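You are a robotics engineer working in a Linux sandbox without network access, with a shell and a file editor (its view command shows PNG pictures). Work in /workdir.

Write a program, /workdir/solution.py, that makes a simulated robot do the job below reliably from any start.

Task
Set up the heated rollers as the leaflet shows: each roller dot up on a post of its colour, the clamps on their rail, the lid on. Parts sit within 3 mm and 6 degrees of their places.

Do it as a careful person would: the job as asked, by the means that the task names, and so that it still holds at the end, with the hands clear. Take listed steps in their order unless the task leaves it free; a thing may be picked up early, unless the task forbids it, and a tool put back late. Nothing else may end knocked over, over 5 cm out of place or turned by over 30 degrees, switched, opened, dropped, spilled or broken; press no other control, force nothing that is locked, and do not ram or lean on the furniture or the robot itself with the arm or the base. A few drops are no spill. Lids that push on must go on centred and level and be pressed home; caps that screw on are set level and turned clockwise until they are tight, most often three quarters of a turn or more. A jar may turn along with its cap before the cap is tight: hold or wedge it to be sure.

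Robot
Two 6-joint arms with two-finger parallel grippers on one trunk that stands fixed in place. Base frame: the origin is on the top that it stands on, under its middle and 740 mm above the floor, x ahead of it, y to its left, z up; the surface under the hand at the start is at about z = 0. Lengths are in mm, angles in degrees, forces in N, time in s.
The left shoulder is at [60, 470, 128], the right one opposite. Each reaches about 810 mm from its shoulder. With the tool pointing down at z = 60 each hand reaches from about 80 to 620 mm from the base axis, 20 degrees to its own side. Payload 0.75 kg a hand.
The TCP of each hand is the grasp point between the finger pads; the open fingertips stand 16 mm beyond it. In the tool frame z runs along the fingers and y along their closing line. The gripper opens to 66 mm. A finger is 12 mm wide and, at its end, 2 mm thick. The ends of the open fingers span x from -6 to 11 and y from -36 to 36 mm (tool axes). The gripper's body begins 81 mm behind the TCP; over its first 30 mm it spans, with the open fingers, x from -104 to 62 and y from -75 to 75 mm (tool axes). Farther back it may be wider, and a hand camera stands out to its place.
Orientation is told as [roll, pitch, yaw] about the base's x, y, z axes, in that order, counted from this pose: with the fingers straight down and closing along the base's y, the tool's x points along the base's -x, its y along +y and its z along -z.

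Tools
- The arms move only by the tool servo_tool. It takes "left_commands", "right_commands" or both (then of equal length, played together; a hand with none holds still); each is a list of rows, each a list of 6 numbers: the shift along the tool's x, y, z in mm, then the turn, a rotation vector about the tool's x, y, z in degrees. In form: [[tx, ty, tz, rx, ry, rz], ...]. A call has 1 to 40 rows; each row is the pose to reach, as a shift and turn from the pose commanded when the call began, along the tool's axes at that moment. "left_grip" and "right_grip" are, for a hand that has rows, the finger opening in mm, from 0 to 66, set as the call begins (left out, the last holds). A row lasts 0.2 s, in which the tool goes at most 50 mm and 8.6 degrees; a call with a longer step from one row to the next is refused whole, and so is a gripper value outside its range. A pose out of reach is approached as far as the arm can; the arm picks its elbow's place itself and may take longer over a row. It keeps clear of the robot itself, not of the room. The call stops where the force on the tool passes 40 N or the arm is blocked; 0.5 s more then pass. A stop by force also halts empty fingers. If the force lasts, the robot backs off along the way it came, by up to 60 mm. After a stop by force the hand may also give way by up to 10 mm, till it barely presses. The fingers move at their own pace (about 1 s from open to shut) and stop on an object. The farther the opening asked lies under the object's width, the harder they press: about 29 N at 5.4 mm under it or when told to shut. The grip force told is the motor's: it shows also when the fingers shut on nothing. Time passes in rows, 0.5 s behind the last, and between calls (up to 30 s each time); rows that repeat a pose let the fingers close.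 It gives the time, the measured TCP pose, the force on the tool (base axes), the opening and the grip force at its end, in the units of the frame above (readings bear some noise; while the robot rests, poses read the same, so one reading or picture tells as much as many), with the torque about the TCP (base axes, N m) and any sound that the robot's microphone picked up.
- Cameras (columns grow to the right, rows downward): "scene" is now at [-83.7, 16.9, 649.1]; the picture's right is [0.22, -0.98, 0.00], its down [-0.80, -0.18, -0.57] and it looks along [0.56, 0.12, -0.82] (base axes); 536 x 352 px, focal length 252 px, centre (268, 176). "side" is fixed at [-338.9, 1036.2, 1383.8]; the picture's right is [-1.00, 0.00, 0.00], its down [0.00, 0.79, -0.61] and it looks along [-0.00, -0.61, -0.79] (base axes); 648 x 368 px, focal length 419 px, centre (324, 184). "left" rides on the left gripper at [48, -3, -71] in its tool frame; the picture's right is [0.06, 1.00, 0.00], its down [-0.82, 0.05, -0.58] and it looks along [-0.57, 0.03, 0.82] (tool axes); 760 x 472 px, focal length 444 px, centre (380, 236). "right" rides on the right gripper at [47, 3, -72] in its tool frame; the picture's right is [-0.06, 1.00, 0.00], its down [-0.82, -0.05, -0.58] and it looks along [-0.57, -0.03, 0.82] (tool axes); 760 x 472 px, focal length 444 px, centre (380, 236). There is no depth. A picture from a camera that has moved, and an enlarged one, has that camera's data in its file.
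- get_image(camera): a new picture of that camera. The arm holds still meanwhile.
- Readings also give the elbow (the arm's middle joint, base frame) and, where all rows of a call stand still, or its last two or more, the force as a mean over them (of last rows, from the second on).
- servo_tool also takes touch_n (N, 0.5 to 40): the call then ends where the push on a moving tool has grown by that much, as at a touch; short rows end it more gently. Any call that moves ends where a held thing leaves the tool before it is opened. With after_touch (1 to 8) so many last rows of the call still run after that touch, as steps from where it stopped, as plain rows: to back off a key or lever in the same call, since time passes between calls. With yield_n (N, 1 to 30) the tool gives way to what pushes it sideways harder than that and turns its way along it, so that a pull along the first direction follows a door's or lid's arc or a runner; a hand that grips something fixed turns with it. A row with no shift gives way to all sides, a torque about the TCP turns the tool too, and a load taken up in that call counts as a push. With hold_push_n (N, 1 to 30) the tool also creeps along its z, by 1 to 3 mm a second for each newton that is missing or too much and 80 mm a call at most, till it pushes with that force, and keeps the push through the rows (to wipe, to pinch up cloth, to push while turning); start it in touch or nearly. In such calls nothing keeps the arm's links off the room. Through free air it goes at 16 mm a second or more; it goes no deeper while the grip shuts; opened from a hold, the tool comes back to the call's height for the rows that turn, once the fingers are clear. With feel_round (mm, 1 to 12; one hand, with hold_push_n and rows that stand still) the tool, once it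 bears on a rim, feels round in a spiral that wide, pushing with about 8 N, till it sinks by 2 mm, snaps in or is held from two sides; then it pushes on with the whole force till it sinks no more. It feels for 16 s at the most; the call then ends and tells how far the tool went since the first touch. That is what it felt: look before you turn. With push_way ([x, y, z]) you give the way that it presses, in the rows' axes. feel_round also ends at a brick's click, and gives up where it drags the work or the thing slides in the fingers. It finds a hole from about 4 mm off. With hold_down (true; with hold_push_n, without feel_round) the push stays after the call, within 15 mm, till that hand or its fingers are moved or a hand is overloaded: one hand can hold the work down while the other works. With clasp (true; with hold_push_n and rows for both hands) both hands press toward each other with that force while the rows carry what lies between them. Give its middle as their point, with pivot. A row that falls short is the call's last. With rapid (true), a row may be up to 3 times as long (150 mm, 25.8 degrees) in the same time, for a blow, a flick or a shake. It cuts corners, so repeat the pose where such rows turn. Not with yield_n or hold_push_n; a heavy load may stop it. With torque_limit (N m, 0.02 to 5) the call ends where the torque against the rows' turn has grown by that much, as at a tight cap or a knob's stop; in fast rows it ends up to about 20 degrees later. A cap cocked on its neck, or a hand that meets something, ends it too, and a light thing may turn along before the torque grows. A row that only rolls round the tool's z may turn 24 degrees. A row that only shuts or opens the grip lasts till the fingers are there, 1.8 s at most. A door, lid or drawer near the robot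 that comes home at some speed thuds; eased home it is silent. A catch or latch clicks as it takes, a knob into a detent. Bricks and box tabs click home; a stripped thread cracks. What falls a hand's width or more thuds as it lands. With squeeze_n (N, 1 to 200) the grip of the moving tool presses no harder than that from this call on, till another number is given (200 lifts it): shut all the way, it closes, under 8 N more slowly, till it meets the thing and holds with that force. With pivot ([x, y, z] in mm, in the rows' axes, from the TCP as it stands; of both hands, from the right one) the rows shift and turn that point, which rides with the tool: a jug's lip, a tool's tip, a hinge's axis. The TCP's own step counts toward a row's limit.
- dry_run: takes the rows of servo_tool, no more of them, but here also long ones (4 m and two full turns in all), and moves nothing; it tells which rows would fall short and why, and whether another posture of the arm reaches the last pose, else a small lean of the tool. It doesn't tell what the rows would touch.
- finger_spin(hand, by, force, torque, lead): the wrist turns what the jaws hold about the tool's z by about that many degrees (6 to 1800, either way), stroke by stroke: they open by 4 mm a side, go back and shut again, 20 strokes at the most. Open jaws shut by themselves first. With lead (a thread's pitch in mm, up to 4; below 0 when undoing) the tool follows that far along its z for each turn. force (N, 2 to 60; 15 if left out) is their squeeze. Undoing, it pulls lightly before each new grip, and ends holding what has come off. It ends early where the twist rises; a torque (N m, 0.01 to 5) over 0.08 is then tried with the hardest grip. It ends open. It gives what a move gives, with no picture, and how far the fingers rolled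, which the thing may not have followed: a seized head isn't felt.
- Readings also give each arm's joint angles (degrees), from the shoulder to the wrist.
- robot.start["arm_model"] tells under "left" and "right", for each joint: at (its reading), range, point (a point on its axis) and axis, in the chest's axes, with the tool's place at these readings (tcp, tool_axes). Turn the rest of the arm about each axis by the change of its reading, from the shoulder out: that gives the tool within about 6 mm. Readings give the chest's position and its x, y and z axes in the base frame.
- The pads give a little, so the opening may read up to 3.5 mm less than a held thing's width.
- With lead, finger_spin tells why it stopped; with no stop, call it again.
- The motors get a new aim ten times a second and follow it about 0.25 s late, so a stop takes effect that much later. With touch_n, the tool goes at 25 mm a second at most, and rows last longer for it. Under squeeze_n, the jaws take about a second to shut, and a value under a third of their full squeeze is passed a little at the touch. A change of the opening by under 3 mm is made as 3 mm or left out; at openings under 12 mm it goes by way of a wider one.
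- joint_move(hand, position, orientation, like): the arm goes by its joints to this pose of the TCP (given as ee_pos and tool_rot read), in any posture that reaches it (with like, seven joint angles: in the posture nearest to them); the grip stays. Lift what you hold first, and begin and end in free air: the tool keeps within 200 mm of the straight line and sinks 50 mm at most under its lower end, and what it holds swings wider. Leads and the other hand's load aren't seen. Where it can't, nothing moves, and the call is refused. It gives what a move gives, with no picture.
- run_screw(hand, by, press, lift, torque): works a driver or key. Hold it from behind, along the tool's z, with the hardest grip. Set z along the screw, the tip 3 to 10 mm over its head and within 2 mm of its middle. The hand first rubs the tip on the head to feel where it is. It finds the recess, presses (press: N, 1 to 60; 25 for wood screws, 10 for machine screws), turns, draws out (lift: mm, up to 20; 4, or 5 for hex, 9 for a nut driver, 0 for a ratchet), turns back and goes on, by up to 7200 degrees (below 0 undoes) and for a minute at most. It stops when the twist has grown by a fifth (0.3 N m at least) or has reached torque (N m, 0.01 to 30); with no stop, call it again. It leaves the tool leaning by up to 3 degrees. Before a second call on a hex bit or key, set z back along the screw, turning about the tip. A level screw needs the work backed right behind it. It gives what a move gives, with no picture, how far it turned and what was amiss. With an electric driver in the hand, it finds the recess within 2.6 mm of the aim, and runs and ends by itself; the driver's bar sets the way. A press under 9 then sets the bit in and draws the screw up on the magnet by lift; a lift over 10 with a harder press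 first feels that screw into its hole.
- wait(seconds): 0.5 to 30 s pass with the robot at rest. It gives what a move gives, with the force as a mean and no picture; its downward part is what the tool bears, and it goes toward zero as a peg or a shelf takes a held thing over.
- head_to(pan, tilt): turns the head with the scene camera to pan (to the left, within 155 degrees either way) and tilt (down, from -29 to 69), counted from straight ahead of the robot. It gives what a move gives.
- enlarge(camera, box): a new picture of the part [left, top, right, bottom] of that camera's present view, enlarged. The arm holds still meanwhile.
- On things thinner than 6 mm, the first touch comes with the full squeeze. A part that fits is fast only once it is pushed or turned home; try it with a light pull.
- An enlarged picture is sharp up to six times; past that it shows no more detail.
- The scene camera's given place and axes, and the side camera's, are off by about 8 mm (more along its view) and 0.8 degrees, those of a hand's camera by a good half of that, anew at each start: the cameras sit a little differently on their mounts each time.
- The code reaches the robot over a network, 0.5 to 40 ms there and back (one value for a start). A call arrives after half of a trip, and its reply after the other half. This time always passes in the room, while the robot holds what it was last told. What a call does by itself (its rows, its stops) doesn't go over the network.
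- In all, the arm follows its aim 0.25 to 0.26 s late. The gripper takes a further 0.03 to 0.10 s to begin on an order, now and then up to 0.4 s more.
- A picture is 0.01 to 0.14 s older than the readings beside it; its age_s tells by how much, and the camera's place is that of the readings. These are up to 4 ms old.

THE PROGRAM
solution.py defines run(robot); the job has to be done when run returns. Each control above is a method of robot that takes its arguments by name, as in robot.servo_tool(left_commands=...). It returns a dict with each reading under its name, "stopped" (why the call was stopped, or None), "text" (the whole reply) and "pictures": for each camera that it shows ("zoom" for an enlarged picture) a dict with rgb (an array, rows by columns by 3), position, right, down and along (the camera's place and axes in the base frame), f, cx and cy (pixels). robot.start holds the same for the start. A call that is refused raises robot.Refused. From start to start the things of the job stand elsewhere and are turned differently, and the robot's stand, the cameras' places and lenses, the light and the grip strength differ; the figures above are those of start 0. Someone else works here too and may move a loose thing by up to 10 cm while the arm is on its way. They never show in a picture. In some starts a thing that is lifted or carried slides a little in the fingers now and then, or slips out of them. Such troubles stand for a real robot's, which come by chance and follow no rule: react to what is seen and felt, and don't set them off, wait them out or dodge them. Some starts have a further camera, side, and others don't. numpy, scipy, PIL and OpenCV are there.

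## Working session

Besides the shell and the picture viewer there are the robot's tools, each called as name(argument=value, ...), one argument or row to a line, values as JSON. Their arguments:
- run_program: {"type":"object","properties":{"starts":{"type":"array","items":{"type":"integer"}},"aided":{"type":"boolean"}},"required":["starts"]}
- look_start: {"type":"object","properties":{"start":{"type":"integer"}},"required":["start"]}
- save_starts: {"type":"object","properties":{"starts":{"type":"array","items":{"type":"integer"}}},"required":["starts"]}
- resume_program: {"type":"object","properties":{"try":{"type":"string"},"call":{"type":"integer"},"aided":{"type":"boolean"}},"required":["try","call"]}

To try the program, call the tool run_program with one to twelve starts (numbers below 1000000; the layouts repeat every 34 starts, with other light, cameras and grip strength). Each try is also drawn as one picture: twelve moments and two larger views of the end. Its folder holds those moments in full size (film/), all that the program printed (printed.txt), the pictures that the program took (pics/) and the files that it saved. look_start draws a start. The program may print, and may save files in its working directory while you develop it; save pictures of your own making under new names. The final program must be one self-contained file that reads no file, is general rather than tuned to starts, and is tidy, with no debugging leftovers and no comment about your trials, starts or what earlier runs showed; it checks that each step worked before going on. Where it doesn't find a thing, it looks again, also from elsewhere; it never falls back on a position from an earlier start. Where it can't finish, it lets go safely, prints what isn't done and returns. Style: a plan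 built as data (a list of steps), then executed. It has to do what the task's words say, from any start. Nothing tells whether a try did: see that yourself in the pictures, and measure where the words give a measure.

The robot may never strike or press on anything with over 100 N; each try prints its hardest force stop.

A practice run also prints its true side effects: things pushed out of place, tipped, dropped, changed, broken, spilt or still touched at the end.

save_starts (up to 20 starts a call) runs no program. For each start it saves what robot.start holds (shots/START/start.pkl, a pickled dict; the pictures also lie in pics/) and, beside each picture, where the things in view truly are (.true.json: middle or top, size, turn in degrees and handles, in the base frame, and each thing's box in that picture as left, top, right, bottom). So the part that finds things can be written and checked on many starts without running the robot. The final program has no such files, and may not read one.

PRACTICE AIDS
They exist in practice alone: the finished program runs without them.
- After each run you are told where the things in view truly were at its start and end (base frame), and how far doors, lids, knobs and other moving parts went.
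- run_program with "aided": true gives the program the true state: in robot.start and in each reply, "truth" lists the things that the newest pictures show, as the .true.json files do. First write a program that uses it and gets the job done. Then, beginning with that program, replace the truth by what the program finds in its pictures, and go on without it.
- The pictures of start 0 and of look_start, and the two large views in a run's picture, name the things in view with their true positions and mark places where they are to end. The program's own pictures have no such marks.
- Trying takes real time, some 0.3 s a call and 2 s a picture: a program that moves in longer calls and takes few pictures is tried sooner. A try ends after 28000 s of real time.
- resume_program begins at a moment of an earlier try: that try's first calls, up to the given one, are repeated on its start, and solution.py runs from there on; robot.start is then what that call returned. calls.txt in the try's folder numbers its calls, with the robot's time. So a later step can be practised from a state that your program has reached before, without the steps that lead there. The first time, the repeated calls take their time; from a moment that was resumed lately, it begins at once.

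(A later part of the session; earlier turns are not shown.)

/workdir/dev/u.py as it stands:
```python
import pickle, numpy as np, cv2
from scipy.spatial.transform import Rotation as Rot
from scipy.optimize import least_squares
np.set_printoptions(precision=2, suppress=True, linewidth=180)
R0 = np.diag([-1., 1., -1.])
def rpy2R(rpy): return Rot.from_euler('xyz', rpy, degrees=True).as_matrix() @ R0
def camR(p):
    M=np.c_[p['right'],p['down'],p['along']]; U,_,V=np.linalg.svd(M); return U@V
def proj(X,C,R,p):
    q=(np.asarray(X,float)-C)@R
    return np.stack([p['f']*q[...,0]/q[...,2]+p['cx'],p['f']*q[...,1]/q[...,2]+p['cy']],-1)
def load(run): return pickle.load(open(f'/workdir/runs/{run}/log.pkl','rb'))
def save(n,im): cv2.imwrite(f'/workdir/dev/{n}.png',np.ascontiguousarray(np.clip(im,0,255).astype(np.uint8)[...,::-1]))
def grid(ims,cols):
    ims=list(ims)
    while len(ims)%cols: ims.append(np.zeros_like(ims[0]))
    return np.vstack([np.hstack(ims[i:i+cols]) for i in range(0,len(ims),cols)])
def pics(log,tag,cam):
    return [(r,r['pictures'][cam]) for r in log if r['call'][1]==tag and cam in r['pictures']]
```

```bash
cd /workdir; cat src/60_job.py
```

```text
# ---------------------------------------------------------------- the job

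# How far over its place a part first meets what takes it.
ENTRY = {'clamp': RAIL_Z - DECK_Z, **{kind: POST_Z - DECK_Z for kind in ROLLER_RADIUS}}

# Points of each kind of thing that a view has to show for a good measure.
OUTPOSTS = {'clamp': corners((-15, 15), (-13, 13), (0, 30)),
            'lid': corners((-143, 143), (-73, 73), (LID_HEIGHT,)),
            **{kind: corners((-r, r), (-r, r), (0, ROLLER_HEIGHT)) for kind, r in ROLLER_RADIUS.items()}}

# How a part may have moved between the pads: a swing in degrees and a slide downward.
SLIPS = [(swing, slide) for slide in (0, 8) for swing in (0, 12, -12, 25, -25, 38, -38)] + [(0, 16)]

# The lid's way into its seat: one corner dips beside the deck, the end wall and then the long wall slide up
# against the deck, and the far walls come down.  Rows are x, y, z in the seat's frame, then roll and pitch.
LID_WAY = np.array([(5, 5, 22, -2.3, 1.1), (5, 5, 6.5, -2.3, 1.1), (-4, 5, 6, -2.3, 1.1), (-2, 5, 2.5, -2.6, 0),
                    (-1, -4, 2.5, -2.6, 0), (0, -2, -2.5, 0, 0)])

TRIES = 7


class Job:
    def __init__(self, robot):
        self.world = World(robot)
        self.planner = Planner(self.world)

    def travel(self, arm, goal):
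        """Take a hand to a pose through free air, with the other hand out of the way."""
        for other in self.world.arms:
            if other is not arm:
                self.park(other)
        arm.follow(self.planner.path(arm, goal), 0.7 if arm.held else 1.)

    def park(self, arm):
        goal = tool_pose((320, arm.side * 460, 280), 0)
        if np.linalg.norm(arm.miss(goal)) > 45:
            arm.follow(self.planner.path(arm, goal), 0.7 if arm.held else 1.)

    def hover(self, arm, tool, height):
        """Bring a hand that is nearby down from above to that height over a pose."""
        path = self.planner.path(arm, shifted(tool, np.clip(arm.miss(tool)[2], max(height, 50), LIFT) * UP))
        arm.glide(*arm.tool(path[4::4]), shifted(tool, height * UP))

    def survey(self):
        for arm in self.world.arms:
            self.park(arm)
        self.world.survey()

    def calibrate(self, arm):
        """Learn an arm's errors from unlike views of the heater and, if they are on its side, the loose rollers.

        The first views are steep, as the posts are easily mixed up in a flat one.
        """
        world = self.world

        def look_at(points):
            def rating(tools):
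                likeness = sum(np.exp(-(np.linalg.norm(turn_of(inv(view) @ tools), axis=1) / DEG / 35) ** 2)
                               for view in arm.views + tried)
                slant = angle_between(apply(tools, arm.mount[:3, 3]) - points.mean(0), UP)
                return (3 * likeness + (np.maximum(slant - 30, 0) / 10 / (1 + len(arm.views))) ** 2
                        - 0.5 * np.minimum(self.planner.sight(arm, tools, points), 11))

            tried.append(self.planner.vantage(arm, points.mean(0), (200, 240, 280), rating))
            self.travel(arm, tried[-1])
            world.look(arm)

        tried = []
        while not arm.calibrated():
            if len(tried) > len(arm.views) + 2:
                arm.forget()
                world.belief.loosen('heater', (4, 4, 2))
                raise Trouble(f'the {arm.name} camera does not make out the heater')
            look_at(world.points(True))
        loose = world.points(False)
        if tried and len(loose) >= 4 and arm.side * loose[:, 1].mean() > 0:
            look_at(loose)

    def look_from(self, point, distances, rating):
        """Look at a point with the nearer hand's camera, from the pose that rates best."""
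        arm = min(self.world.arms, key=lambda arm: np.linalg.norm(point - arm.chain.shoulder))
        self.calibrate(arm)
        self.travel(arm, self.planner.vantage(arm, point, distances, partial(rating, arm)))
        return self.world.look(arm)

    def search(self, kind):
        """Look for a part that the survey doesn't show: to the sides, then down on the heater and round it."""
        world = self.world

        def from_above(arm, tools):
            return angle_between(tools[:, :3, :3] @ arm.mount[:3, 2], -UP) / 8

        for side in (-1, 1):
            view, _ = world.scene(corners((0, 540), (side * 150, side * 650), (0,)), side * 45)
            world.take_stock(view, find_dots(view))
            if world.loose(kind):
                return
        for x, y in ((0, 0), (0, 110), (0, -110), (170, 0), (-170, 0)):
            view, _, marks = self.look_from(apply(world.heater(), (x, y, 40)), (240, 280, 320), from_above)
            world.take_stock(view, marks)
            if world.missing(kind) <= 0:
                return
        raise Trouble(f'no loose {kind} part is to be seen')

    def inspect(self, thing):
        """Look at an end of a roller that doesn't stand dot up, to tell which end has the dot."""
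        world = self.world
        middle, axis = apply(thing.T, MIDDLES[thing.kind]), thing.T[:3, 2]

        def rating(arm, tools):
            slant = angle_between(axis, apply(tools, arm.mount[:3, 3]) - middle)
            return (np.maximum(np.minimum(slant, 180 - slant) - 40, 0) / 8) ** 2

        view, _, _ = self.look_from(middle, (160, 200), rating)
        world.refine(thing, view)
        if thing.T[:3, 2] @ (view.camera[:3, 3] - middle) < 0:
            thing.T = thing.T @ END_OVER_END
        dot = view.project(apply(thing.T, ROLLER_HEIGHT * UP))
        if not any(np.linalg.norm(mark.pixel - dot) < 5 * view.scale(middle) for mark in find_dots(view)):
            thing.T = thing.T @ END_OVER_END
        thing.sure = True

    def show(self, arm, thing, tool, opening):
        """Go to where the hand's camera shows a thing whole, as near to a working pose as may be."""
        dotted = thing in self.world.belief
        points = apply(self.world.where(thing), circle(6, ROLLER_HEIGHT, 4) if dotted else OUTPOSTS[thing.kind])

        def hidden(tools):
            return 1 - self.planner.sight(arm, tools, points, opening) / len(points)

        def rating(tools):
            return 30 * hidden(tools) + np.linalg.norm(turn_of(inv(tool) @ tools), axis=1) / DEG / 25

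        goal = self.planner.viewpoint(arm, tool, points, len(points), opening)
        if hidden(goal[None])[0] > 0.2:
            distances = (290, 330, 370) if thing.kind == 'lid' else (170, 210)
            goal = self.planner.vantage(arm, points.mean(0), distances, rating)
        self.travel(arm, goal)
        arm.open(opening)

    def approach(self, arm, thing, grasp, tool):
        """Go to where the hand's camera shows a loose thing, and measure it there."""
        world = self.world
        self.calibrate(arm)
        self.show(arm, thing, tool, grasp.wide_opening())
        dotted = thing in world.belief
        if dotted:
            world.belief.loosen(thing, (3, 3, 0))
        view, found, marks = world.look(arm)
        if not dotted:
            thing.place = next((bay for bay in BAYS if thing.kind == 'clamp' and not world.filled(bay)
                                and np.linalg.norm((world.seat(bay) - thing.T)[:3, 3]) < 20
                                and world.sits_in(bay, view)), None)
            if not thing.place:
                world.refine(thing, view)
        elif thing not in found:
            world.remove(thing)
        world.add_standing(view, marks)
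        if thing not in world.things and world.missing(thing.kind) > 0:
            raise Trouble(f'a {thing.kind} roller is not where it was')

    def pick(self, place):
        """Choose a part for that place, and look at it until the view suits the grasp; then take it."""
        world, kind = self.world, place[0]
        thing, looks = None, []
        for _ in range(6):
            if world.filled(place):
                return
            things = world.loose(kind)
            if thing in things:
                things = [thing]
            else:
                things, looks = [thing for thing in things if thing.sure] or things[:1], []
            if not things:
                self.search(kind)
            elif not things[0].sure:
                thing = things[0]
                self.inspect(thing)
            else:
                thing, arm, grasp, tool = self.planner.choose_pick(place, things, looks)
                if looks and looks[-1][0] is arm and resemble(tool, looks[-1][1]):
                    return self.take(arm, thing, grasp, tool)
                self.approach(arm, thing, grasp, tool)
                looks.append((arm, tool))
        raise Trouble(f'the views of a {kind} part disagree')

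    def take(self, arm, thing, grasp, tool):
        world, kind = self.world, thing.kind
        self.planner.failures.append(tool)
        arm.open(grasp.wide_opening())
        height = 28 if kind in ROLLER_RADIUS else 18
        self.hover(arm, tool, height)
        arm.settle(shifted(tool, height * UP), 2, 8)
        if cover(world.view(arm), kind, world.where(thing), world.shapes(thing)) < 0.5:
            raise Trouble(f'a {kind} part has gone from before the fingers')
        arm.glide(tool, pace=0.3, bold=0.75, free=False)
        arm.settle(tool, 2, 1.5 if kind == 'clamp' else 2.5, tries=2)
        if np.abs(arm.miss(tool)).max() > 6:
            raise Trouble(f'the fingers do not get down round a {kind} part')
        arm.grip(0)
        if not grasp.least_opening() < arm.opening < grasp.width + 3:
            raise Trouble(f'the fingers have not shut on a {kind} part')
        off = inv(tool) @ arm.tool()
        G = grasp.G @ pose(off[:3, 3] * (1, 0, 1), ry(turn_of(off)[1]))
        arm.held = Held(kind, replace(grasp, G=G), arm.tool())
        world.remove(thing)
        arm.glide(shifted(arm.tool(), lift(kind, arm.tool() @ inv(G))))
        self.planner.failures.pop()

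    def measure_held(self, arm):
        """Measure how the part sits in the fingers; tell how many of the heater's landmarks showed beside it."""
        world, kind, grasp = self.world, arm.held.kind, arm.held.grasp
        view, found, _ = world.look(arm)
        tool = view.camera @ inv(arm.camera(world.belief[arm.name])) @ arm.tool()
        across = unit(tool[:3, 1] * (1, 1, 0))
        frame = pose(apply(tool, 10 * UP), np.c_[np.cross(across, UP), across, UP])
        local = inv(frame) @ tool @ inv(grasp.G)
        fits = [fit_shape(view, kind, frame @ pose(-slide * UP, ry(swing * DEG)) @ local, frame,
                          (4, 1.5, 5, 1, 6, 1), (20, 10, 5, 3)) for swing, slide in SLIPS]
        T, agree = max(fits, key=lambda fit: fit[1] * (1.2 if fit is fits[0] else 1))
        if agree < 30 or cover(view, kind, T) < 0.6:
            raise Trouble(f'the {kind} part is not seen in the hand')
        grasp.G = inv(T) @ tool
        return len(set(found) & set(world.landmarks(True)))

    def put(self, arm, place):
        """Put the held part in its place, or on the table on its way there."""
        world, kind = self.world, arm.held.kind
        home, tool = self.planner.choose_put(arm, place)
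        goal = tool @ inv(arm.held.grasp.G)
        local = inv(world.heater()) @ goal
        self.travel(arm, self.planner.viewpoint(arm, tool, world.points(True), 5 if home else np.inf))
        if not self.measure_held(arm) and home and arm.held.tries == 1:
            raise Trouble('the heater does not show where it was')
        self.planner.failures.append(tool)
        if home:
            goal = self.insert(arm, local)
        else:
            self.set_down(arm, goal)
        self.let_go(arm)
        thing = world.add(kind, goal, place if home else None)
        arm.glide(shifted(arm.tool(), 50 * UP))
        if home:
            self.show(arm, thing, tool, arm.opening)
            self.confirm(arm, thing)
        self.planner.failures.pop()

    def measure_lid(self, arm):
        """See with the scene camera where along its bar the lid hangs in the fingers."""
        grasp = arm.held.grasp
        T = arm.tool() @ inv(grasp.G)
        view = self.world.scene(apply(T, OUTPOSTS['lid']))[0].crop(apply(T, MIDDLES['lid']), 230, 320)
        view.black_out(True)
        bar = T @ pose(BAR_Z * UP)
        seen, agree = fit_shape(view, 'lid', T, bar, (15, 2, 2, 0.1, 3, 0.5), (24, 12, 6, 3))
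        slide = apply(inv(T) @ seen, BAR_Z * UP)[0]
        if agree < 30 or abs(slide) > 15:
            raise Trouble('the lid does not hang as it should')
        if abs(slide) > 4:
            grasp.G = pose((-slide, 0, 0)) @ grasp.G

    def put_lid(self, arm, place):
        """Put the lid on; if a gap shows under it, take it up again."""
        world, held = self.world, arm.held
        self.measure_lid(arm)
        _, tool = self.planner.choose_put(arm, place)
        self.planner.failures.append(tool)
        self.travel(arm, shifted(tool, lift('lid', world.seat(place))))
        self.work_lid_home(arm, world.seat(place), tool)
        self.let_go(arm)
        thing, tool = world.add('lid', world.seat(place), place), arm.tool()
        arm.glide(shifted(tool, 50 * UP))
        if any(self.lid_gapes(arm, axis) for axis in (0, 1)):
            thing.place = None
            self.take(arm, thing, held.grasp, tool)
            arm.held.origin = held.origin
            raise Trouble('the lid does not sit on the heater')

    def work_lid_home(self, arm, seat, tool):
        """Lower the lid over the rollers and feel it into its seat, by one end or else by the other."""
        for end in (1, -1):
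            way = [seat @ nudge(np.eye(4), np.r_[row * (end, 1, 1, 1, end), 0]) @ inv(seat) @ tool for row in LID_WAY]
            for height in (55, 30, 0) if end == 1 else (0,):
                arm.glide(shifted(way[0], height * UP))
                if arm.miss(way[0])[2] > height + 9:
                    raise Trouble('the lid does not go over the rollers')
            arm.settle(way[0], 1.5, 4)
            arm.glide(*way[1:], pace=0.1, bold=0.75, free=False)
            if arm.miss(tool)[2] > 2:
                arm.lower(arm.miss(tool)[2] + 1)
            arm.relax()
            if arm.miss(tool)[2] < 3.5:
                return
        if arm.miss(tool)[2] > 10:
            raise Trouble('the lid does not go down into its seat')

    def lid_gapes(self, arm, axis):
        """Look at the heater's near end or side: where the lid isn't down, the deck shows under its rim."""
        heater = self.world.heater()
        outward = np.sign(apply(inv(heater), arm.chain.shoulder)[axis]) * np.eye(3)[axis]
        along = np.linspace(-0.9, 0.9, 30)[:, None] * np.eye(3)[1 - axis] * HEATER_HALF[1 - axis]
        joint = apply(heater, outward * (HEATER_HALF[axis] - 2) + along + LEDGE_Z * UP)

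        def rating(tools):
            slant = angle_between(apply(tools, arm.mount[:3, 3]) - joint.mean(0), heater[:3, :3] @ outward + 0.8 * UP)
            return (slant / 12) ** 2 - self.planner.sight(arm, tools, joint) / 3

        self.travel(arm, self.planner.vantage(arm, joint.mean(0), (170, 210, 250), rating))
        return gapes(self.world.view(arm), joint)

    def put_back(self, arm):
        """Set the held part down where it was taken."""
        goal = arm.held.origin @ inv(arm.held.grasp.G)
        self.travel(arm, shifted(arm.held.origin, lift(arm.held.kind, goal)))
        self.hover(arm, arm.held.origin, 16)
        self.touch_down(arm, goal)
        self.let_go(arm)
        arm.glide(shifted(arm.tool(), LIFT * UP))

    def let_go(self, arm):
        grasp, arm.held = arm.held.grasp, None
        arm.grip(grasp.wide_opening())

    def touch_down(self, arm, goal):
        """Lower the held part to a pose, as far as it goes; tell how much is left."""
        for _ in range(2):
            arm.lower(arm.load_height(goal) + 0.5)
            if arm.load_height(goal) < 2.5:
                break
        return arm.load_height(goal)

    def set_down(self, arm, goal):
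        self.hover(arm, goal @ arm.held.grasp.G, 16)
        if self.touch_down(arm, goal) > 6:
            raise Trouble(f'the {arm.held.kind} part does not go down')

    def insert(self, arm, local):
        """Lower the held part into its place, given in the heater's frame, and give that place in the base frame."""
        world, grasp, entry = self.world, arm.held.grasp, ENTRY[arm.held.kind]
        for _ in range(4):
            self.hover(arm, world.heater() @ local @ grasp.G, entry + 13)
            self.measure_held(arm)
            goal = world.heater() @ local
            tool = goal @ grasp.G
            if angle_between(tool[:3, 2], arm.tool()[:3, 2]) > 12:
                raise Trouble(f'the {arm.held.kind} part has turned in the fingers')
            over, foot = shifted(tool, (entry + 10) * UP), inv(grasp.G)[:3, 3]
            arm.settle(over, 0.9, 5, foot, 4)
            if np.linalg.norm(arm.miss(over, foot)[:2]) > 3.5:
                continue
            arm.glide(shifted(tool, (entry - 12) * UP), pace=0.3, bold=0.75, free=False)
            if arm.load_height(goal) > entry - 6 or self.touch_down(arm, goal) > 3.5:
                arm.feel()
            if arm.load_height(goal) < 5:
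                return goal
            arm.glide(shifted(arm.tool(), (entry + 40 - arm.load_height(goal)) * UP))
        raise Trouble(f'the {arm.held.kind} part does not go in')

    def confirm(self, arm, thing):
        """See that a part which has been let go sits in its place; if not, it counts as loose again."""
        world = self.world
        view, found, _ = world.look(arm)
        if thing.kind not in ROLLER_RADIUS:
            if not world.sits_in(thing.place, view):
                thing.place = None
        elif thing not in found or np.linalg.norm((world.where(thing) - world.seat(thing.place))[:3, 3]) > 3:
            world.remove(thing)
            raise Trouble(f'a {thing.kind} roller does not sit on its post')

    def back_off(self, patience):
        """Lift the hands clear; put back the lid, or any part that has had that many tries."""
        for arm in self.world.arms:
            if arm.shut and not arm.held:
                arm.grip(arm.opening + 2 * GAP)
            lowest = apply(arm.tool(), self.planner.balls(arm)[:, :3])[:, 2].min()
            if lowest < CLEAR_Z - 10:
                arm.glide(shifted(arm.tool(), min(CLEAR_Z - lowest, 100) * UP), free=False)
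            if arm.held and (arm.held.tries >= patience or arm.held.kind == 'lid'):
                self.put_back(arm)

    def attempt(self, action):
        """Do something, backing off, looking anew and trying again after any trouble; tell whether it worked."""
        for again in range(TRIES):
            try:
                if again:
                    self.back_off(2)
                    self.survey()
                action()
                return True
            except (Trouble, ValueError, cv2.error) as trouble:
                print(f'Trouble: {trouble}')
        return False

    def fill(self, place):
        """Bring a part to a place, setting it down on the way as often as that takes."""
        for _ in range(8):
            if self.world.filled(place):
                return
            holder = next((arm for arm in self.world.arms if arm.held), None)
            if holder:
                holder.held.tries += 1
                (self.put_lid if place[0] == 'lid' else self.put)(holder, place)
            else:
                self.pick(place)
        raise Trouble(f'a {place[0]} part gets no nearer to its place')

    def withdraw(self):
        """Leave the hands empty and clear of the work."""
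        for _ in range(TRIES):
            try:
                self.back_off(0)
                for arm in self.world.arms:
                    self.park(arm)
                return
            except Trouble as trouble:
                print(f'Trouble: {trouble}')


PLAN = ([('survey',)] + [('fill', post) for post in POSTS]
        + [('survey',)] + [('fill', bay) for bay in BAYS]
        + [('survey',), ('fill', PLACES[-1])])


def run(robot):
    job = Job(robot)
    for name, *arguments in PLAN:
        if not job.attempt(partial(getattr(job, name), *arguments)):
            break
    job.withdraw()
    undone = [place[0] for place in PLACES if not job.world.filled(place)]
    print(f'Not in place: {", ".join(undone)}.' if undone else 'The rollers, the clamps and the lid are in place.')
```

```bash
cd /workdir; cat src/10_vision.py src/20_model.py
```

```text
# ---------------------------------------------------------------- pictures

# Colours as (log red/green, log blue/green) in a picture that is balanced on the table's wood.
WOOD = np.array([1.13, 1., 0.8])
TINTS = {'purple': (0.26, 0.48), 'pink': (0.45, 0.15), 'teal': (-0.75, -0.03), 'red': (1., 0.),
         'clamp': (0.2, -1.1)}


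def chroma(rgb):
    light = np.log(rgb + 4)
    return light[..., 0] - light[..., 1], light[..., 2] - light[..., 1]


def share(rgb, colour):
    """How much each pixel looks like that colour, from 0 to 1."""
    u, v = chroma(rgb)
    if colour == 'lid':
        return np.clip((u + v + 0.02) / 0.1, 0, 1) * np.clip((u - 0.07) / 0.06, 0, 1) * (rgb.max(-1) > 35)
    tu, tv = TINTS[colour]
    size = np.hypot(tu, tv)
    along, across = (u * tu + v * tv) / size, np.abs(u * tv - v * tu) / size
    return (np.clip((along / size - 0.35) / 0.35, 0, 1) * np.clip((0.14 + 0.3 * along - across) / 0.08, 0, 1)
            * (rgb.max(-1) > 22))


def camera_pose(picture):
    """The pose that the robot gives for a picture's camera."""
    left, _, right = np.linalg.svd(np.c_[picture['right'], picture['down'], picture['along']])
    return pose(picture['position'], left @ right)


class View:
    """A colour-balanced picture with the pose of its camera."""

    def __init__(self, picture, camera, gain=1.):
        self.rgb = np.maximum(picture['rgb'] * gain, 0).astype(np.float32)
        self.camera = camera
        self.f, self.centre = picture['f'], np.array([picture['cx'], picture['cy']])
        self.size = np.array(self.rgb.shape[1::-1])

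    def project(self, points, camera=None):
        camera = self.camera if camera is None else camera
        local = (np.asarray(points, float) - camera[:3, 3]) @ camera[:3, :3]
        return self.f * local[..., :2] / np.maximum(local[..., 2:], 1) + self.centre

    def rays(self, pixels):
        local = (np.asarray(pixels, float) - self.centre) / self.f
        return np.concatenate([local, np.ones_like(local[..., :1])], -1) @ self.camera[:3, :3].T

    def on_level(self, pixels, z):
        rays = self.rays(pixels)
        return self.camera[:3, 3] + rays * (z - self.camera[2, 3]) / np.minimum(rays[..., 2:], -1e-3)

    def scale(self, point):
        """Pixels per mm at that point."""
        return self.f / max((point - self.camera[:3, 3]) @ self.camera[:3, 2], 1)

    def shows(self, pixels, margin=0):
        return ((pixels > margin) & (pixels < self.size - margin)).all(-1)

    def sample(self, pixels):
        """The colours at a two-dimensional array of pixels; black outside the picture."""
        at = np.clip(pixels - 0.5, -9, 9999).astype(np.float32)
        return cv2.remap(self.rgb, at[..., 0], at[..., 1], cv2.INTER_LINEAR)

    def crop(self, point, half, size=None):
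        """The view of what lies within half of a point, scaled to that many pixels across if a size is given."""
        span = max(8, int(2 * half * self.scale(point)))
        corner = np.round(self.project(point) - span / 2)
        rgb = cv2.warpAffine(self.rgb, np.c_[np.eye(2), -corner], (span, span))
        zoom = min(size or span, span) / span
        cx, cy = (self.centre - corner) * zoom
        rgb = cv2.resize(rgb, (round(span * zoom),) * 2, interpolation=cv2.INTER_AREA)
        return View(dict(rgb=rgb, f=self.f * zoom, cx=cx, cy=cy), self.camera)

    def black_out(self, zone):
        """Make the robot's dark parts within a zone pure black, like all that lies outside the picture."""
        smooth = cv2.GaussianBlur(self.rgb, (0, 0), 1)
        dark = zone & (smooth.max(-1) < 60) & (sum(share(smooth, colour) for colour in TINTS) < 0.8)
        self.rgb[cv2.dilate(dark.astype(np.uint8), np.ones((3, 3), np.uint8)) > 0] = 0

    def mask(self, colour):
        return (share(cv2.GaussianBlur(self.rgb, (0, 0), 0.8), colour) > 0.5).astype(np.uint8)

    def silhouette(self, shape, T, grow=0):
        out = np.zeros(self.rgb.shape[:2], np.uint8)
        for piece in shape:
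            at = np.clip(self.project(apply(T, piece)) - 0.5, -4000, 4000)
            cv2.fillConvexPoly(out, cv2.convexHull(np.round(at * 8).astype(np.int32)), 1, shift=3)
        return cv2.dilate(out, np.ones((2 * grow + 1,) * 2, np.uint8)) if grow else out


def white_balance(picture):
    """The gains that give the table's wood, the yellowest of the large surfaces, its usual colour and brightness."""
    view = View(picture, camera_pose(picture))
    rgb = cv2.resize(view.rgb, None, fx=0.2, fy=0.2, interpolation=cv2.INTER_AREA)
    x, y, _ = view.on_level(np.indices(rgb.shape[:2])[::-1].T * 5 + 2.5, 0).T
    rgb = rgb[(rgb.sum(-1) > 0.45 * np.percentile(rgb.sum(-1), 90)) & (0 < x) & (x < 640) & (np.abs(y) < 600)]
    u, v = chroma(rgb)
    bands = np.abs(u / 2 - v - np.arange(0.6, 0, -0.01)[:, None]) < 0.04
    first = np.argmax(bands.sum(1) > bands.sum(1).max() / 8)
    return WOOD * 125 / np.median(rgb[bands[first:first + 5].any(0)], 0)


def scene_picture(robot, area, zoom=4):
    """The scene camera's picture, scaled up, with enlargements pasted in where it shows these points."""
    whole = robot.get_image(camera='scene')['pictures']['scene']
    view = View(whole, camera_pose(whole))
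    rgb = cv2.resize(view.rgb, None, fx=zoom, fy=zoom, interpolation=cv2.INTER_CUBIC)
    tile, pixels = view.size // zoom, view.project(area)
    counts = np.minimum(np.ceil(np.ptp(pixels, axis=0) / tile - 0.15), zoom).astype(int)
    first = np.clip((pixels.min(0) + pixels.max(0) - counts * tile) // 2, 0, view.size - counts * tile).astype(int)
    for index in np.ndindex(*counts):
        (left, top), (right, bottom) = first + index * tile, first + index * tile + tile
        box = [int(edge) for edge in (left, top, right, bottom)]
        part = robot.enlarge(camera='scene', box=box)['pictures']['zoom']['rgb']
        patch = rgb[top * zoom:bottom * zoom, left * zoom:right * zoom]
        patch[:] = cv2.resize(part, patch.shape[1::-1]) * patch.mean((0, 1)) / part.mean((0, 1))
    return dict(whole, rgb=rgb, **{key: whole[key] * zoom for key in ('f', 'cx', 'cy')})


def find_edges(view, pixels, normals, colour, reach):
    """How far along each normal the colour ends, in pixels; NaN where it doesn't, or where a finger hides it."""
    steps = np.arange(-reach - 3, reach + 3.1, 0.5)
    spots = pixels[:, None] + steps[None, :, None] * normals[:, None]
    profile = view.sample(spots)
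    inside = share(profile, colour)
    drop = (inside[:, :-10] + inside[:, 2:-8] - inside[:, 8:-2] - inside[:, 10:]) / 2
    first = (drop - 0.25 * np.abs(steps[5:-5]) / reach).argmax(1)
    rows = np.arange(len(pixels))
    good = drop[rows, first] > 0.5
    first = first + 1
    for _ in range(3):
        window = profile[rows[:, None], first[:, None] + np.arange(9)]
        contrast = window[:, 0] - window[:, 8]
        mix = ((window[:, 1:8] - window[:, 8:]) * contrast[:, None]).sum(-1) / ((contrast ** 2).sum(-1)[:, None] + 1)
        found = steps[first] + (np.clip(mix, -0.2, 1.2).sum(1) + 0.5) / 2
        first = np.clip(np.round((found - steps[0]) * 2).astype(int) - 4, 0, len(steps) - 9)
    good &= view.shows(pixels + found[:, None] * normals, 3) & (np.linalg.norm(contrast, axis=1) > 12)
    past = view.sample(pixels[:, None] + (found[:, None, None] + np.arange(1, 5)[:, None]) * normals[:, None])
    return np.where(good & (past.max(-1).min(1) > 3), found, np.nan)


def rim(view, points):
    """The pixels of a closed convex curve, with their outward normals."""
    pixels = view.project(points)
    along = unit(np.roll(pixels, -1, 0) - np.roll(pixels, 1, 0))
    normals = np.c_[along[:, 1], -along[:, 0]]
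    return pixels, normals * np.sign((normals * (pixels - pixels.mean(0))).sum())


def outline(view, shape, T, spacing=4.):
    """Points of a shape of convex pieces that lie on its outline, with their outward normals in the picture."""
    points, normals, hulls = [], [], []
    for piece in shape:
        pixels = np.clip(view.project(apply(T, piece)), -9999, 9999)
        order = cv2.convexHull(pixels.astype(np.float32), returnPoints=False).ravel()
        hull, solid = pixels[order], piece[order]
        edges = np.roll(hull, -1, 0) - hull
        outward = unit(np.c_[edges[:, 1], -edges[:, 0]])
        outward *= np.sign((outward * (hull - hull.mean(0))).sum())
        run = np.r_[0, np.cumsum(np.linalg.norm(edges, axis=1))]
        at = np.arange(spacing / 2, run[-1], max(spacing, run[-1] / 400))
        k = np.searchsorted(run, at) - 1
        part = ((at - run[k]) / (run[k + 1] - run[k]))[:, None]
        points.append(solid[k] + part * (np.roll(solid, -1, 0)[k] - solid[k]))
        normals.append(outward[k])
        hulls.append((outward, (outward * hull).sum(1)))
    points, normals = np.concatenate(points), np.concatenate(normals)
    pixels = view.project(apply(T, points))
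    keep = view.shows(pixels, 3)
    for outward, limit in hulls if len(hulls) > 1 else ():
        for beyond in (0.3, 1, 4):
            keep &= ((pixels + beyond * normals) @ outward.T > limit).any(1)
    return points[keep], normals[keep]


@dataclass
class Mark:
    """A ring round a post or the dot on a roller, seen at that pixel."""
    ring: bool
    colour: str
    pixel: np.ndarray
    radius: float = 0.


def find_dots(view):
    """The red dots that show whole in their white halo, with the colour of the roller round them."""
    smooth = cv2.GaussianBlur(view.rgb, (0, 0), 0.7)
    green = np.log(smooth[..., 1] + 5)
    red = np.log(smooth[..., 0] + 5) - green
    kernel = np.ones((45, 45), np.uint8)
    blobs = ((cv2.morphologyEx(green, cv2.MORPH_BLACKHAT, kernel) > 0.4) & (red > 0.4)
             & (smooth[..., 0] > 1.45 * smooth[..., 2]))
    count, labels, stats, _ = cv2.connectedComponentsWithStats(blobs.astype(np.uint8), connectivity=4)
    around = circle(1, count=24)[:, :2]
    marks = []
    for i in range(1, count):
        x, y, w, h, area = stats[i]
        if not 6 <= area < 1800 or area < 0.45 * w * h or not view.shows(np.array([[x, y], [x + w, y + h]]), 4).all():
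            continue
        box = np.s_[y - 2:y + h + 2, x - 2:x + w + 2]
        near = cv2.dilate((labels[box] == i).astype(np.uint8), np.ones((3, 3), np.uint8)) > 0
        patch = smooth[box][..., 1]
        dark, light = np.percentile(patch[near], [5, 97])
        ink = np.clip((light - patch) / (light - dark + 1) * 1.5 - 0.25, 0, 1) * near
        moments = cv2.moments(ink.astype(np.float32))
        pixel = np.array([moments['m10'], moments['m01']]) / moments['m00'] + [x - 1.5, y - 1.5]
        spread, axes = np.linalg.eigh(np.array([[moments['mu20'], moments['mu11']],
                                                [moments['mu11'], moments['mu02']]]) / moments['m00'])
        if spread[0] < 0.08 * spread[1]:
            continue
        radii = np.sqrt(spread / np.sqrt(spread.prod()) * moments['m00'] / np.pi)
        halo, face = view.sample(pixel + np.array([1.42, 2.55])[:, None, None] * ((around * radii) @ axes.T))
        pale = halo[:, 1]
        if pale.min() < max(0.6 * np.median(pale), 1.25 * dark) or np.median(chroma(halo)[0]) > 0.33:
            continue
        votes = {colour: share(face, colour).mean() for colour in ROLLER_RADIUS}
        marks.append(Mark(False, max(votes, key=votes.get) if max(votes.values()) > 0.4 else '', pixel, radii[1]))
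    return marks


def ring_centre(view, colour, centre):
    """The pixel of the middle of the ring that lies near that point, or None if too little of it shows."""
    scale = view.scale(centre)
    pixels, normals = rim(view, centre + circle(RING_RADIUS[colour], count=40))
    middle = view.project(centre)
    model = np.c_[normals, ((pixels - middle) * normals).sum(1)]
    fit = np.zeros(3)
    for reach in (max(3, round(2.5 * scale)), 2):
        seen = model @ fit + find_edges(view, pixels + (model @ fit)[:, None] * normals, normals, colour, reach)
        good = ~np.isnan(seen)
        if good.sum() < 15:
            return None
        rows, seen, weight = model[good], seen[good], np.ones(good.sum())
        for _ in range(6):
            weighted = rows.T * weight
            fit = np.linalg.solve(weighted @ rows + np.diag([1e-3, 1e-3, 150]), weighted @ seen)
            weight = 1 / (1 + ((rows @ fit - seen) / 0.4) ** 2)
    if (weight > 0.4).sum() < 15 or abs(fit[2]) > 0.15:
        return None
    return middle + fit[:2]


def find_rings(view, around, half):
    """The rings within a square of the deck's level, found in a picture of that level from above."""
    steps = np.arange(-half, half + 0.5)
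    grid = np.stack([*np.meshgrid(around[0] + steps, around[1] + steps), np.full((len(steps),) * 2, DECK_Z)], -1)
    above = view.sample(view.project(grid))
    coloured = np.clip(np.hypot(*chroma(above)) / 0.2 - 1, 0, 1).astype(np.float32)
    distance = np.hypot(*np.mgrid[-17:18, -17:18])
    marks = []
    for colour, radius in RING_RADIUS.items():
        band = (distance > radius - 3.5) & (distance <= radius)
        core, deck = distance < radius - 4.5, (distance > radius + 1.5) & (distance < radius + 4.5)
        score = (cv2.filter2D(share(above, colour).astype(np.float32), -1, band / band.sum() - deck / deck.sum())
                 - cv2.filter2D(coloured, -1, core / core.sum()))
        for row, column in np.argwhere((score > 0.2) & (score >= cv2.dilate(score, np.ones((21, 21), np.uint8)))):
            pixel = ring_centre(view, colour, grid[row, column])
            if pixel is not None and all(np.linalg.norm(pixel - m.pixel) > 4 for m in marks):
                marks.append(Mark(True, colour, pixel))
    return marks


def shape_edges(view, kind, T, reach):
    """Points of a thing's model at T, each with the pixel of the edge that is seen for it and the edge's normal."""
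    points, normals = outline(view, SHAPES[kind], T)
    curves = [(points, normals, kind, reach)]
    top = apply(T, ROLLER_HEIGHT * UP)
    if kind in ROLLER_RADIUS and angle_between(T[:3, 2], view.camera[:3, 3] - top) < 72 and view.scale(top) > 2:
        for radius, colour, sign in ((DOT_RADIUS, 'red', 1), (HALO_RADIUS, kind, -1)):
            curve = circle(radius, ROLLER_HEIGHT, 60)
            curves.append((curve, sign * rim(view, apply(T, curve))[1], colour, min(reach, view.scale(top))))
    found = []
    for points, normals, colour, span in curves:
        if len(points):
            pixels = view.project(apply(T, points))
            along = find_edges(view, pixels, normals, colour, round(span))
            found.append(np.c_[points, pixels + along[:, None] * normals, normals][~np.isnan(along)])
    return np.concatenate(found) if found else np.zeros((0, 7))


def fit_shape(view, kind, T, frame, sigma, reaches):
    """The pose near T at which a thing's edges match the picture, and how many edge points agree with it.

    sigma tells how far the pose may leave T: along the frame's axes in mm, about them in degrees.
    reaches tells how far, in pixels, edges are sought in each round.
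    A seventh unknown takes up how much all edges seem to lie outward or inward.
    """
    x, agree, local = np.zeros(7), 0, inv(frame) @ T

    def placed(x):
        return frame @ nudge(np.eye(4), x[:6] * sigma) @ local

    for reach in reaches:
        points, pixels, normals = np.split(shape_edges(view, kind, placed(x), reach), (3, 5), axis=1)
        if len(points) < 12:
            return T, 0

        def misses(x):
            return 0.25 * x[6] + ((view.project(apply(placed(x), points)) - pixels) * normals).sum(1)

        tolerance = max(0.7, reach / 5)
        for _ in range(6):
            miss = misses(x)
            slope = np.stack([(misses(x + 0.01 * step) - miss) / 0.01 for step in np.eye(7)], 1)
            weighted = slope.T / (tolerance ** 2 + miss ** 2) / 2
            x = x - np.linalg.solve(weighted @ slope + np.eye(7), weighted @ miss + x)
        agree = int((np.abs(misses(x)) < 1.5).sum())
    return placed(x), agree


def stands_at(view, mark, top):
    """Whether a dot lies on the top of a roller that stands with its top at that height."""
    centre = view.on_level(mark.pixel, top)
    face = circle(ROLLER_RADIUS[mark.colour] - 2.5)
    wall = face[face @ (view.camera[:3, 3] - centre) > 0] - 16 * UP
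    return (0.65 < mark.radius / view.scale(centre) / DOT_RADIUS < 1.4
            and all(share(view.sample(view.project(centre + points)[None]), mark.colour).mean() > 0.6
                    for points in (face, wall)))


def evidence(view, kind, point, others):
    """A small view round a point, and in it 1 where a kind's colour shows, -1 where not, 0 where it may be hidden.

    others are the shapes and poses of things that may hide it.
    """
    crop = view.crop(point, 0.85 * np.linalg.norm(np.ptp(np.concatenate(SHAPES[kind]), axis=0)), 100)
    hidden = crop.rgb.max(-1) < 4
    for shape, T in others:
        hidden |= crop.silhouette(shape, T, 1) > 0
    return crop, np.where(hidden, 0, 2. * crop.mask(kind) - 1).astype(np.float32)


def cover(view, kind, T, others=()):
    """How much of what could be seen of a thing at T has its colour; 1 if nothing of it could."""
    crop, score = evidence(view, kind, apply(T, MIDDLES[kind]), others)
    inside = score[crop.silhouette(SHAPES[kind], T) > 0]
    return ((inside > 0).sum() + 12) / ((inside != 0).sum() + 12)


def recognise(view, kind, point, floor, others):
    """The resting pose near a point in which a thing covers its colour best, and how well, up to 1."""
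    crop, score = evidence(view, kind, point, others)
    score, pixel = np.pad(score, 22), crop.project(point)
    best, best_fit = None, -np.inf
    for rest in rests(kind):
        height = floor + apply(rest, MIDDLES[kind])[2]
        middle = crop.on_level(pixel, height)
        for yaw in np.arange(0, 360, 4 if kind == 'lid' else 12) * DEG:
            T = flat(*middle[:2], yaw, floor) @ rest
            covered = crop.silhouette(SHAPES[kind], T).astype(np.float32)
            _, fit, _, at = cv2.minMaxLoc(cv2.matchTemplate(score, covered, cv2.TM_CCORR))
            if fit > best_fit + 0.5:
                best_fit = fit
                best = shifted(T, crop.on_level(pixel + at - 22, height) - middle), fit / max(covered.sum(), 1)
    return best


def gapes(view, joint):
    """Whether a pale or dark strip shows along a good part of the joint of the heater's pink body and the lid."""
    def dip(values):
        return np.minimum(np.maximum.accumulate(values, 1), np.maximum.accumulate(values[:, ::-1], 1)[:, ::-1]) - values

    rgb = cv2.blur(view.sample(view.project(joint[:, None] + np.arange(-5, 14, 0.5)[:, None] * UP)), (3, 1))
    widths = ((dip(np.add(*chroma(rgb))) > 0.12) | (dip(np.log(rgb.sum(-1) + 12)) > 0.7)).sum(1) / 2
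    return ((widths > 1.5) & (rgb.max(-1).min(1) > 3)).mean() > 0.25
# ---------------------------------------------------------------- the arms' geometry and its errors

UPPER_ARM, ELBOW_OFFSET, FOREARM, HAND = 300., 60., 300., 199.8
TOOL_AT_ZERO = np.array([[0., 0, 1], [0, 1, 0], [-1, 0, 0]])
TOOL_DOWN = np.diag([-1., 1., -1.])

# What is unknown about an arm: joint offsets, flex under its weight, the seat of its base, the camera's mount.
ARM_SIGMA = np.r_[1, 1, 1.5, 2.5, 2.5, 2.5, 0.1, 0.1, 3, 3, 2, 0.3, 0.3, 0.3, 5, 5, 6, 0.6, 0.6, 0.6]
JITTER_SIGMA = (0.45, 0.45, 0.45, 0.12, 0.12, 0.22)
SCENE_SIGMA = (8, 8, 10, 0.9, 0.9, 0.9)
PIXEL_SIGMA = 0.4


def tool_pose(position, yaw, lean=0.):
    """The tool pointing down with its camera looking toward yaw, its fingers leaning that way by lean."""
    return pose(position, rz(yaw) @ ry(-lean) @ TOOL_DOWN)


def weight_torques(q):
    """Roughly the arm's weight about each joint, in N m."""
    _, lift, fold, roll, pitch, _ = np.moveaxis(q, -1, 0)
    slope = lift + fold - np.pi / 2
    elbow = 3.5 * np.cos(slope) + 0.66 * (np.cos(slope) * np.cos(pitch) - np.sin(slope) * np.sin(pitch) * np.cos(roll))
    torques = np.zeros(np.shape(q))
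    torques[..., 1], torques[..., 2] = elbow + 5.7 * np.sin(lift + 0.2), elbow
    return torques


class Chain:
    """One arm's kinematics, as drawn and with its errors."""

    def __init__(self, shoulder):
        self.shoulder = np.array(shoulder, float)

    def forward(self, q):
        waist, lift, fold, roll, pitch, spin = np.moveaxis(q, -1, 0)
        elbow = self.shoulder + rz(waist) @ ry(lift) @ [ELBOW_OFFSET, 0, UPPER_ARM]
        forearm = rz(waist) @ ry(lift + fold - np.pi / 2)
        R = forearm @ rx(roll) @ ry(pitch) @ rx(spin) @ TOOL_AT_ZERO
        return pose(elbow + FOREARM * forearm[..., 0] + HAND * R[..., 2], R)

    def inverse(self, T):
        """The joint angles with the elbow up; the arm is stretched out if T is beyond its reach."""
        w = T[..., :3, 3] - HAND * T[..., :3, 2] - self.shoulder
        upper, bend = np.hypot(UPPER_ARM, ELBOW_OFFSET), np.arctan2(ELBOW_OFFSET, UPPER_ARM)
        span = np.clip(np.linalg.norm(w, axis=-1), 20., upper + FOREARM - 1e-3)
        waist = heading(w)
        lift = (angle_between(w, UP) * DEG - bend
                - np.arccos((upper ** 2 + span ** 2 - FOREARM ** 2) / (2 * upper * span)))
        fold = np.pi + bend - np.arccos((upper ** 2 + FOREARM ** 2 - span ** 2) / (2 * upper * FOREARM))
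        N = ry(np.pi / 2 - lift - fold) @ rz(-waist) @ T[..., :3, :3] @ TOOL_AT_ZERO.T
        return np.stack([waist, lift, fold, np.arctan2(N[..., 1, 0], -N[..., 2, 0]),
                         np.arccos(np.clip(N[..., 0, 0], -1, 1)), np.arctan2(N[..., 0, 1], N[..., 0, 2])], -1)

    @staticmethod
    def offsets(q, errors):
        return (errors[:6] + np.r_[0, errors[6:8], 0, 0, 0] * (weight_torques(q) - [0, 6, 3.5, 0, 0, 0])) * DEG

    def seat(self, errors):
        return nudge(pose(self.shoulder), errors[8:14]) @ pose(-self.shoulder)

    def true_pose(self, q, errors):
        """Where the tool truly is when the joints read q."""
        return self.seat(errors) @ self.forward(q + self.offsets(q, errors))

    def reading_for(self, T, errors):
        """What the joints read when the tool truly is at T."""
        q = self.inverse(inv(self.seat(errors)) @ T)
        return q - self.offsets(q - self.offsets(q, errors), errors)


class Belief:
    """A joint Gaussian over named vectors, corrected by an iterated Kalman step that discounts outliers."""

    def __init__(self):
        self.mean, self.cov, self.slots = np.zeros(0), np.zeros((0, 0)), {}

    def __getitem__(self, name):
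        return self.mean[self.slots[name]]

    def __contains__(self, name):
        return name in self.slots

    def drop(self, name):
        keep = np.delete(np.arange(len(self.mean)), self.slots.pop(name, []))
        self.mean, self.cov = self.mean[keep], self.cov[np.ix_(keep, keep)]
        self.slots = {other: np.searchsorted(keep, slot) for other, slot in self.slots.items()}

    def put(self, name, mean, sigma):
        self.drop(name)
        self.slots[name] = len(self.mean) + np.arange(len(mean))
        self.mean, self.cov = np.r_[self.mean, mean], np.pad(self.cov, (0, len(mean)))
        self.loosen(name, sigma)

    def loosen(self, name, sigma):
        self.cov[self.slots[name], self.slots[name]] += np.square(sigma)

    def correct(self, names, misses, limit):
        """Take in sightings, unless their median miss stays over the limit; tell whether they were taken in.

        misses gives, from a dict of the named values, one row in sigmas for each sighting.
        """
        slots = np.concatenate([self.slots[name] for name in names])
        cuts = np.cumsum([len(self.slots[name]) for name in names])[:-1]

        def at(x):
            return misses(dict(zip(names, np.split(x, cuts))))

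        prior, mean = self.mean[slots], self.mean
        for step in range(8):
            x = mean[slots]
            miss = at(x)
            if step in (0, 1, 2, 4):
                slope = np.stack([(at(x + 1e-3 * e) - miss).ravel() / 1e-3 for e in np.eye(len(x))], 1)
            noise = np.repeat(1 + (step > 1) * (miss ** 2).sum(1) / 6, miss.shape[1])
            cross = self.cov[:, slots] @ slope.T
            gain = np.linalg.solve(slope @ cross[slots] + np.diag(noise), cross.T).T
            mean = self.mean - gain @ (miss.ravel() + slope @ (prior - x))
        if np.median(np.linalg.norm(at(mean[slots]), axis=1)) > limit:
            return False
        cov = self.cov - gain @ cross.T
        self.mean, self.cov = mean, (cov + cov.T) / 2
        return True


def match_points(seen, known, alike, gate, tolerance):
    """Pairs (seen, known) of plane points that agree after one small shift and turn.

    Points are complex numbers; seen[i, j] is mark i on the level of known point j.
    """
    apart = np.where(alike, np.abs(seen - known), np.inf)
    best, best_score = [], 0
    for i, j in np.argwhere(apart < gate):
        moved = known + seen[i, j] - known[j]
        for slack in (2, 1.4, 1):
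            gap = np.where(alike, np.abs(seen - moved), np.inf)
            rows = np.flatnonzero(gap.min(1) < slack * tolerance)
            columns = gap[rows].argmin(1)
            if len(rows) >= 3:
                a, b = known[columns], seen[rows, columns]
                spin = np.vdot(a - a.mean(), b - b.mean()) / (np.vdot(a - a.mean(), a - a.mean()) + 1e-9)
                if abs(spin - 1) < 0.2:
                    moved = b.mean() + spin * (known - a.mean())
        score = (1 - (gap[rows, columns] / tolerance) ** 2 / 2).sum() - apart[i, j] / gate
        if score > best_score:
            best, best_score = list(zip(rows, columns)), score
    return best
```

```bash
cd /workdir/dev; cat v.py | head -40; python v.py 031_start72 45 226 232 245 268 281 304
```

```text
from sol import *
from u import save,grid
import pickle,glob,sys,json
np.set_printoptions(precision=1, suppress=True, linewidth=200)
class Run:
    def __init__(s,name):
        s.dir=glob.glob(f'/workdir/runs/{name}')[0]; s.log,s.fits=pickle.load(open(s.dir+'/log.pkl','rb'))[:2]
        files=[f for f in sorted(glob.glob(s.dir+'/pics/*.png'),key=lambda f:int(f.split('/')[-1].split('_')[0])) if not f.split('/')[-1].startswith('000')]
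        calls=[i+1 for i,(n,k,r) in enumerate(s.log) if r['pictures']]
        assert len(files)==len(calls),(len(files),len(calls))
        s.file=dict(zip(calls,files)); s.gain={}
    def pic(s,n):
        cam,p=list(s.log[n-1][2]['pictures'].items())[0]
        return cam,dict(p,rgb=cv2.imread(s.file[n])[...,::-1].copy())
    def view(s,n,camera=None):
        cam,p=s.pic(n); cam='scene' if cam=='zoom' else cam
        if cam not in s.gain:
            j=json.load(open(f'{s.dir}/pics/000_{cam}.json')); j={k.lower():v for k,v in j.items()}
            st=[dict(q,rgb=None) for q in [p]][0]
            s0=pickle.load(open(s.dir+'/gain.pkl','rb')) if glob.glob(s.dir+'/gain.pkl') else None
            if s0 and cam in s0: s.gain[cam]=s0[cam]
            else:
                s.gain[cam]=white_balance(pickle.load(open('/workdir/shots/%s/start.pkl'%s.dir.split('start')[-1],'rb'))['pictures'][cam])
        return View(p,camera_pose(p) if camera is None else camera,s.gain[cam])
    def fit(s,n,k=0):
        _,kind,T0,T1,cams=[f for f in s.fits if f[0]==n][k]
        return s.view(n,cams[0][0]),kind,T0,T1
def show(v,kind,Ts,half=None,size=380):
    T=Ts[-1]
    if half: v=v.crop(apply(T,MIDDLES[kind]),half)
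    sc=size/v.size[1]
    im=cv2.resize(np.clip(v.rgb*1.2,0,255).astype(np.uint8),None,fx=sc,fy=sc,interpolation=cv2.INTER_CUBIC)
    for T,col in zip(Ts[::-1],((255,255,255),(0,80,255))):
        pts,n=outline(v,SHAPES[kind],T,4)
        for q in v.project(apply(T,pts)): cv2.circle(im,tuple(np.round(q*sc-.5).astype(int)),1,col,-1)
    for e in shape_edges(v,kind,Ts[-1],3): cv2.circle(im,tuple(np.round(e[3:5]*sc-.5).astype(int)),1,(255,0,0),-1)
    return im[:size,:size] if half else im
if __name__=='__main__':
    r=Run(sys.argv[1]); half=float(sys.argv[2]); ims=[]
    for n in map(int,sys.argv[3:]):
```

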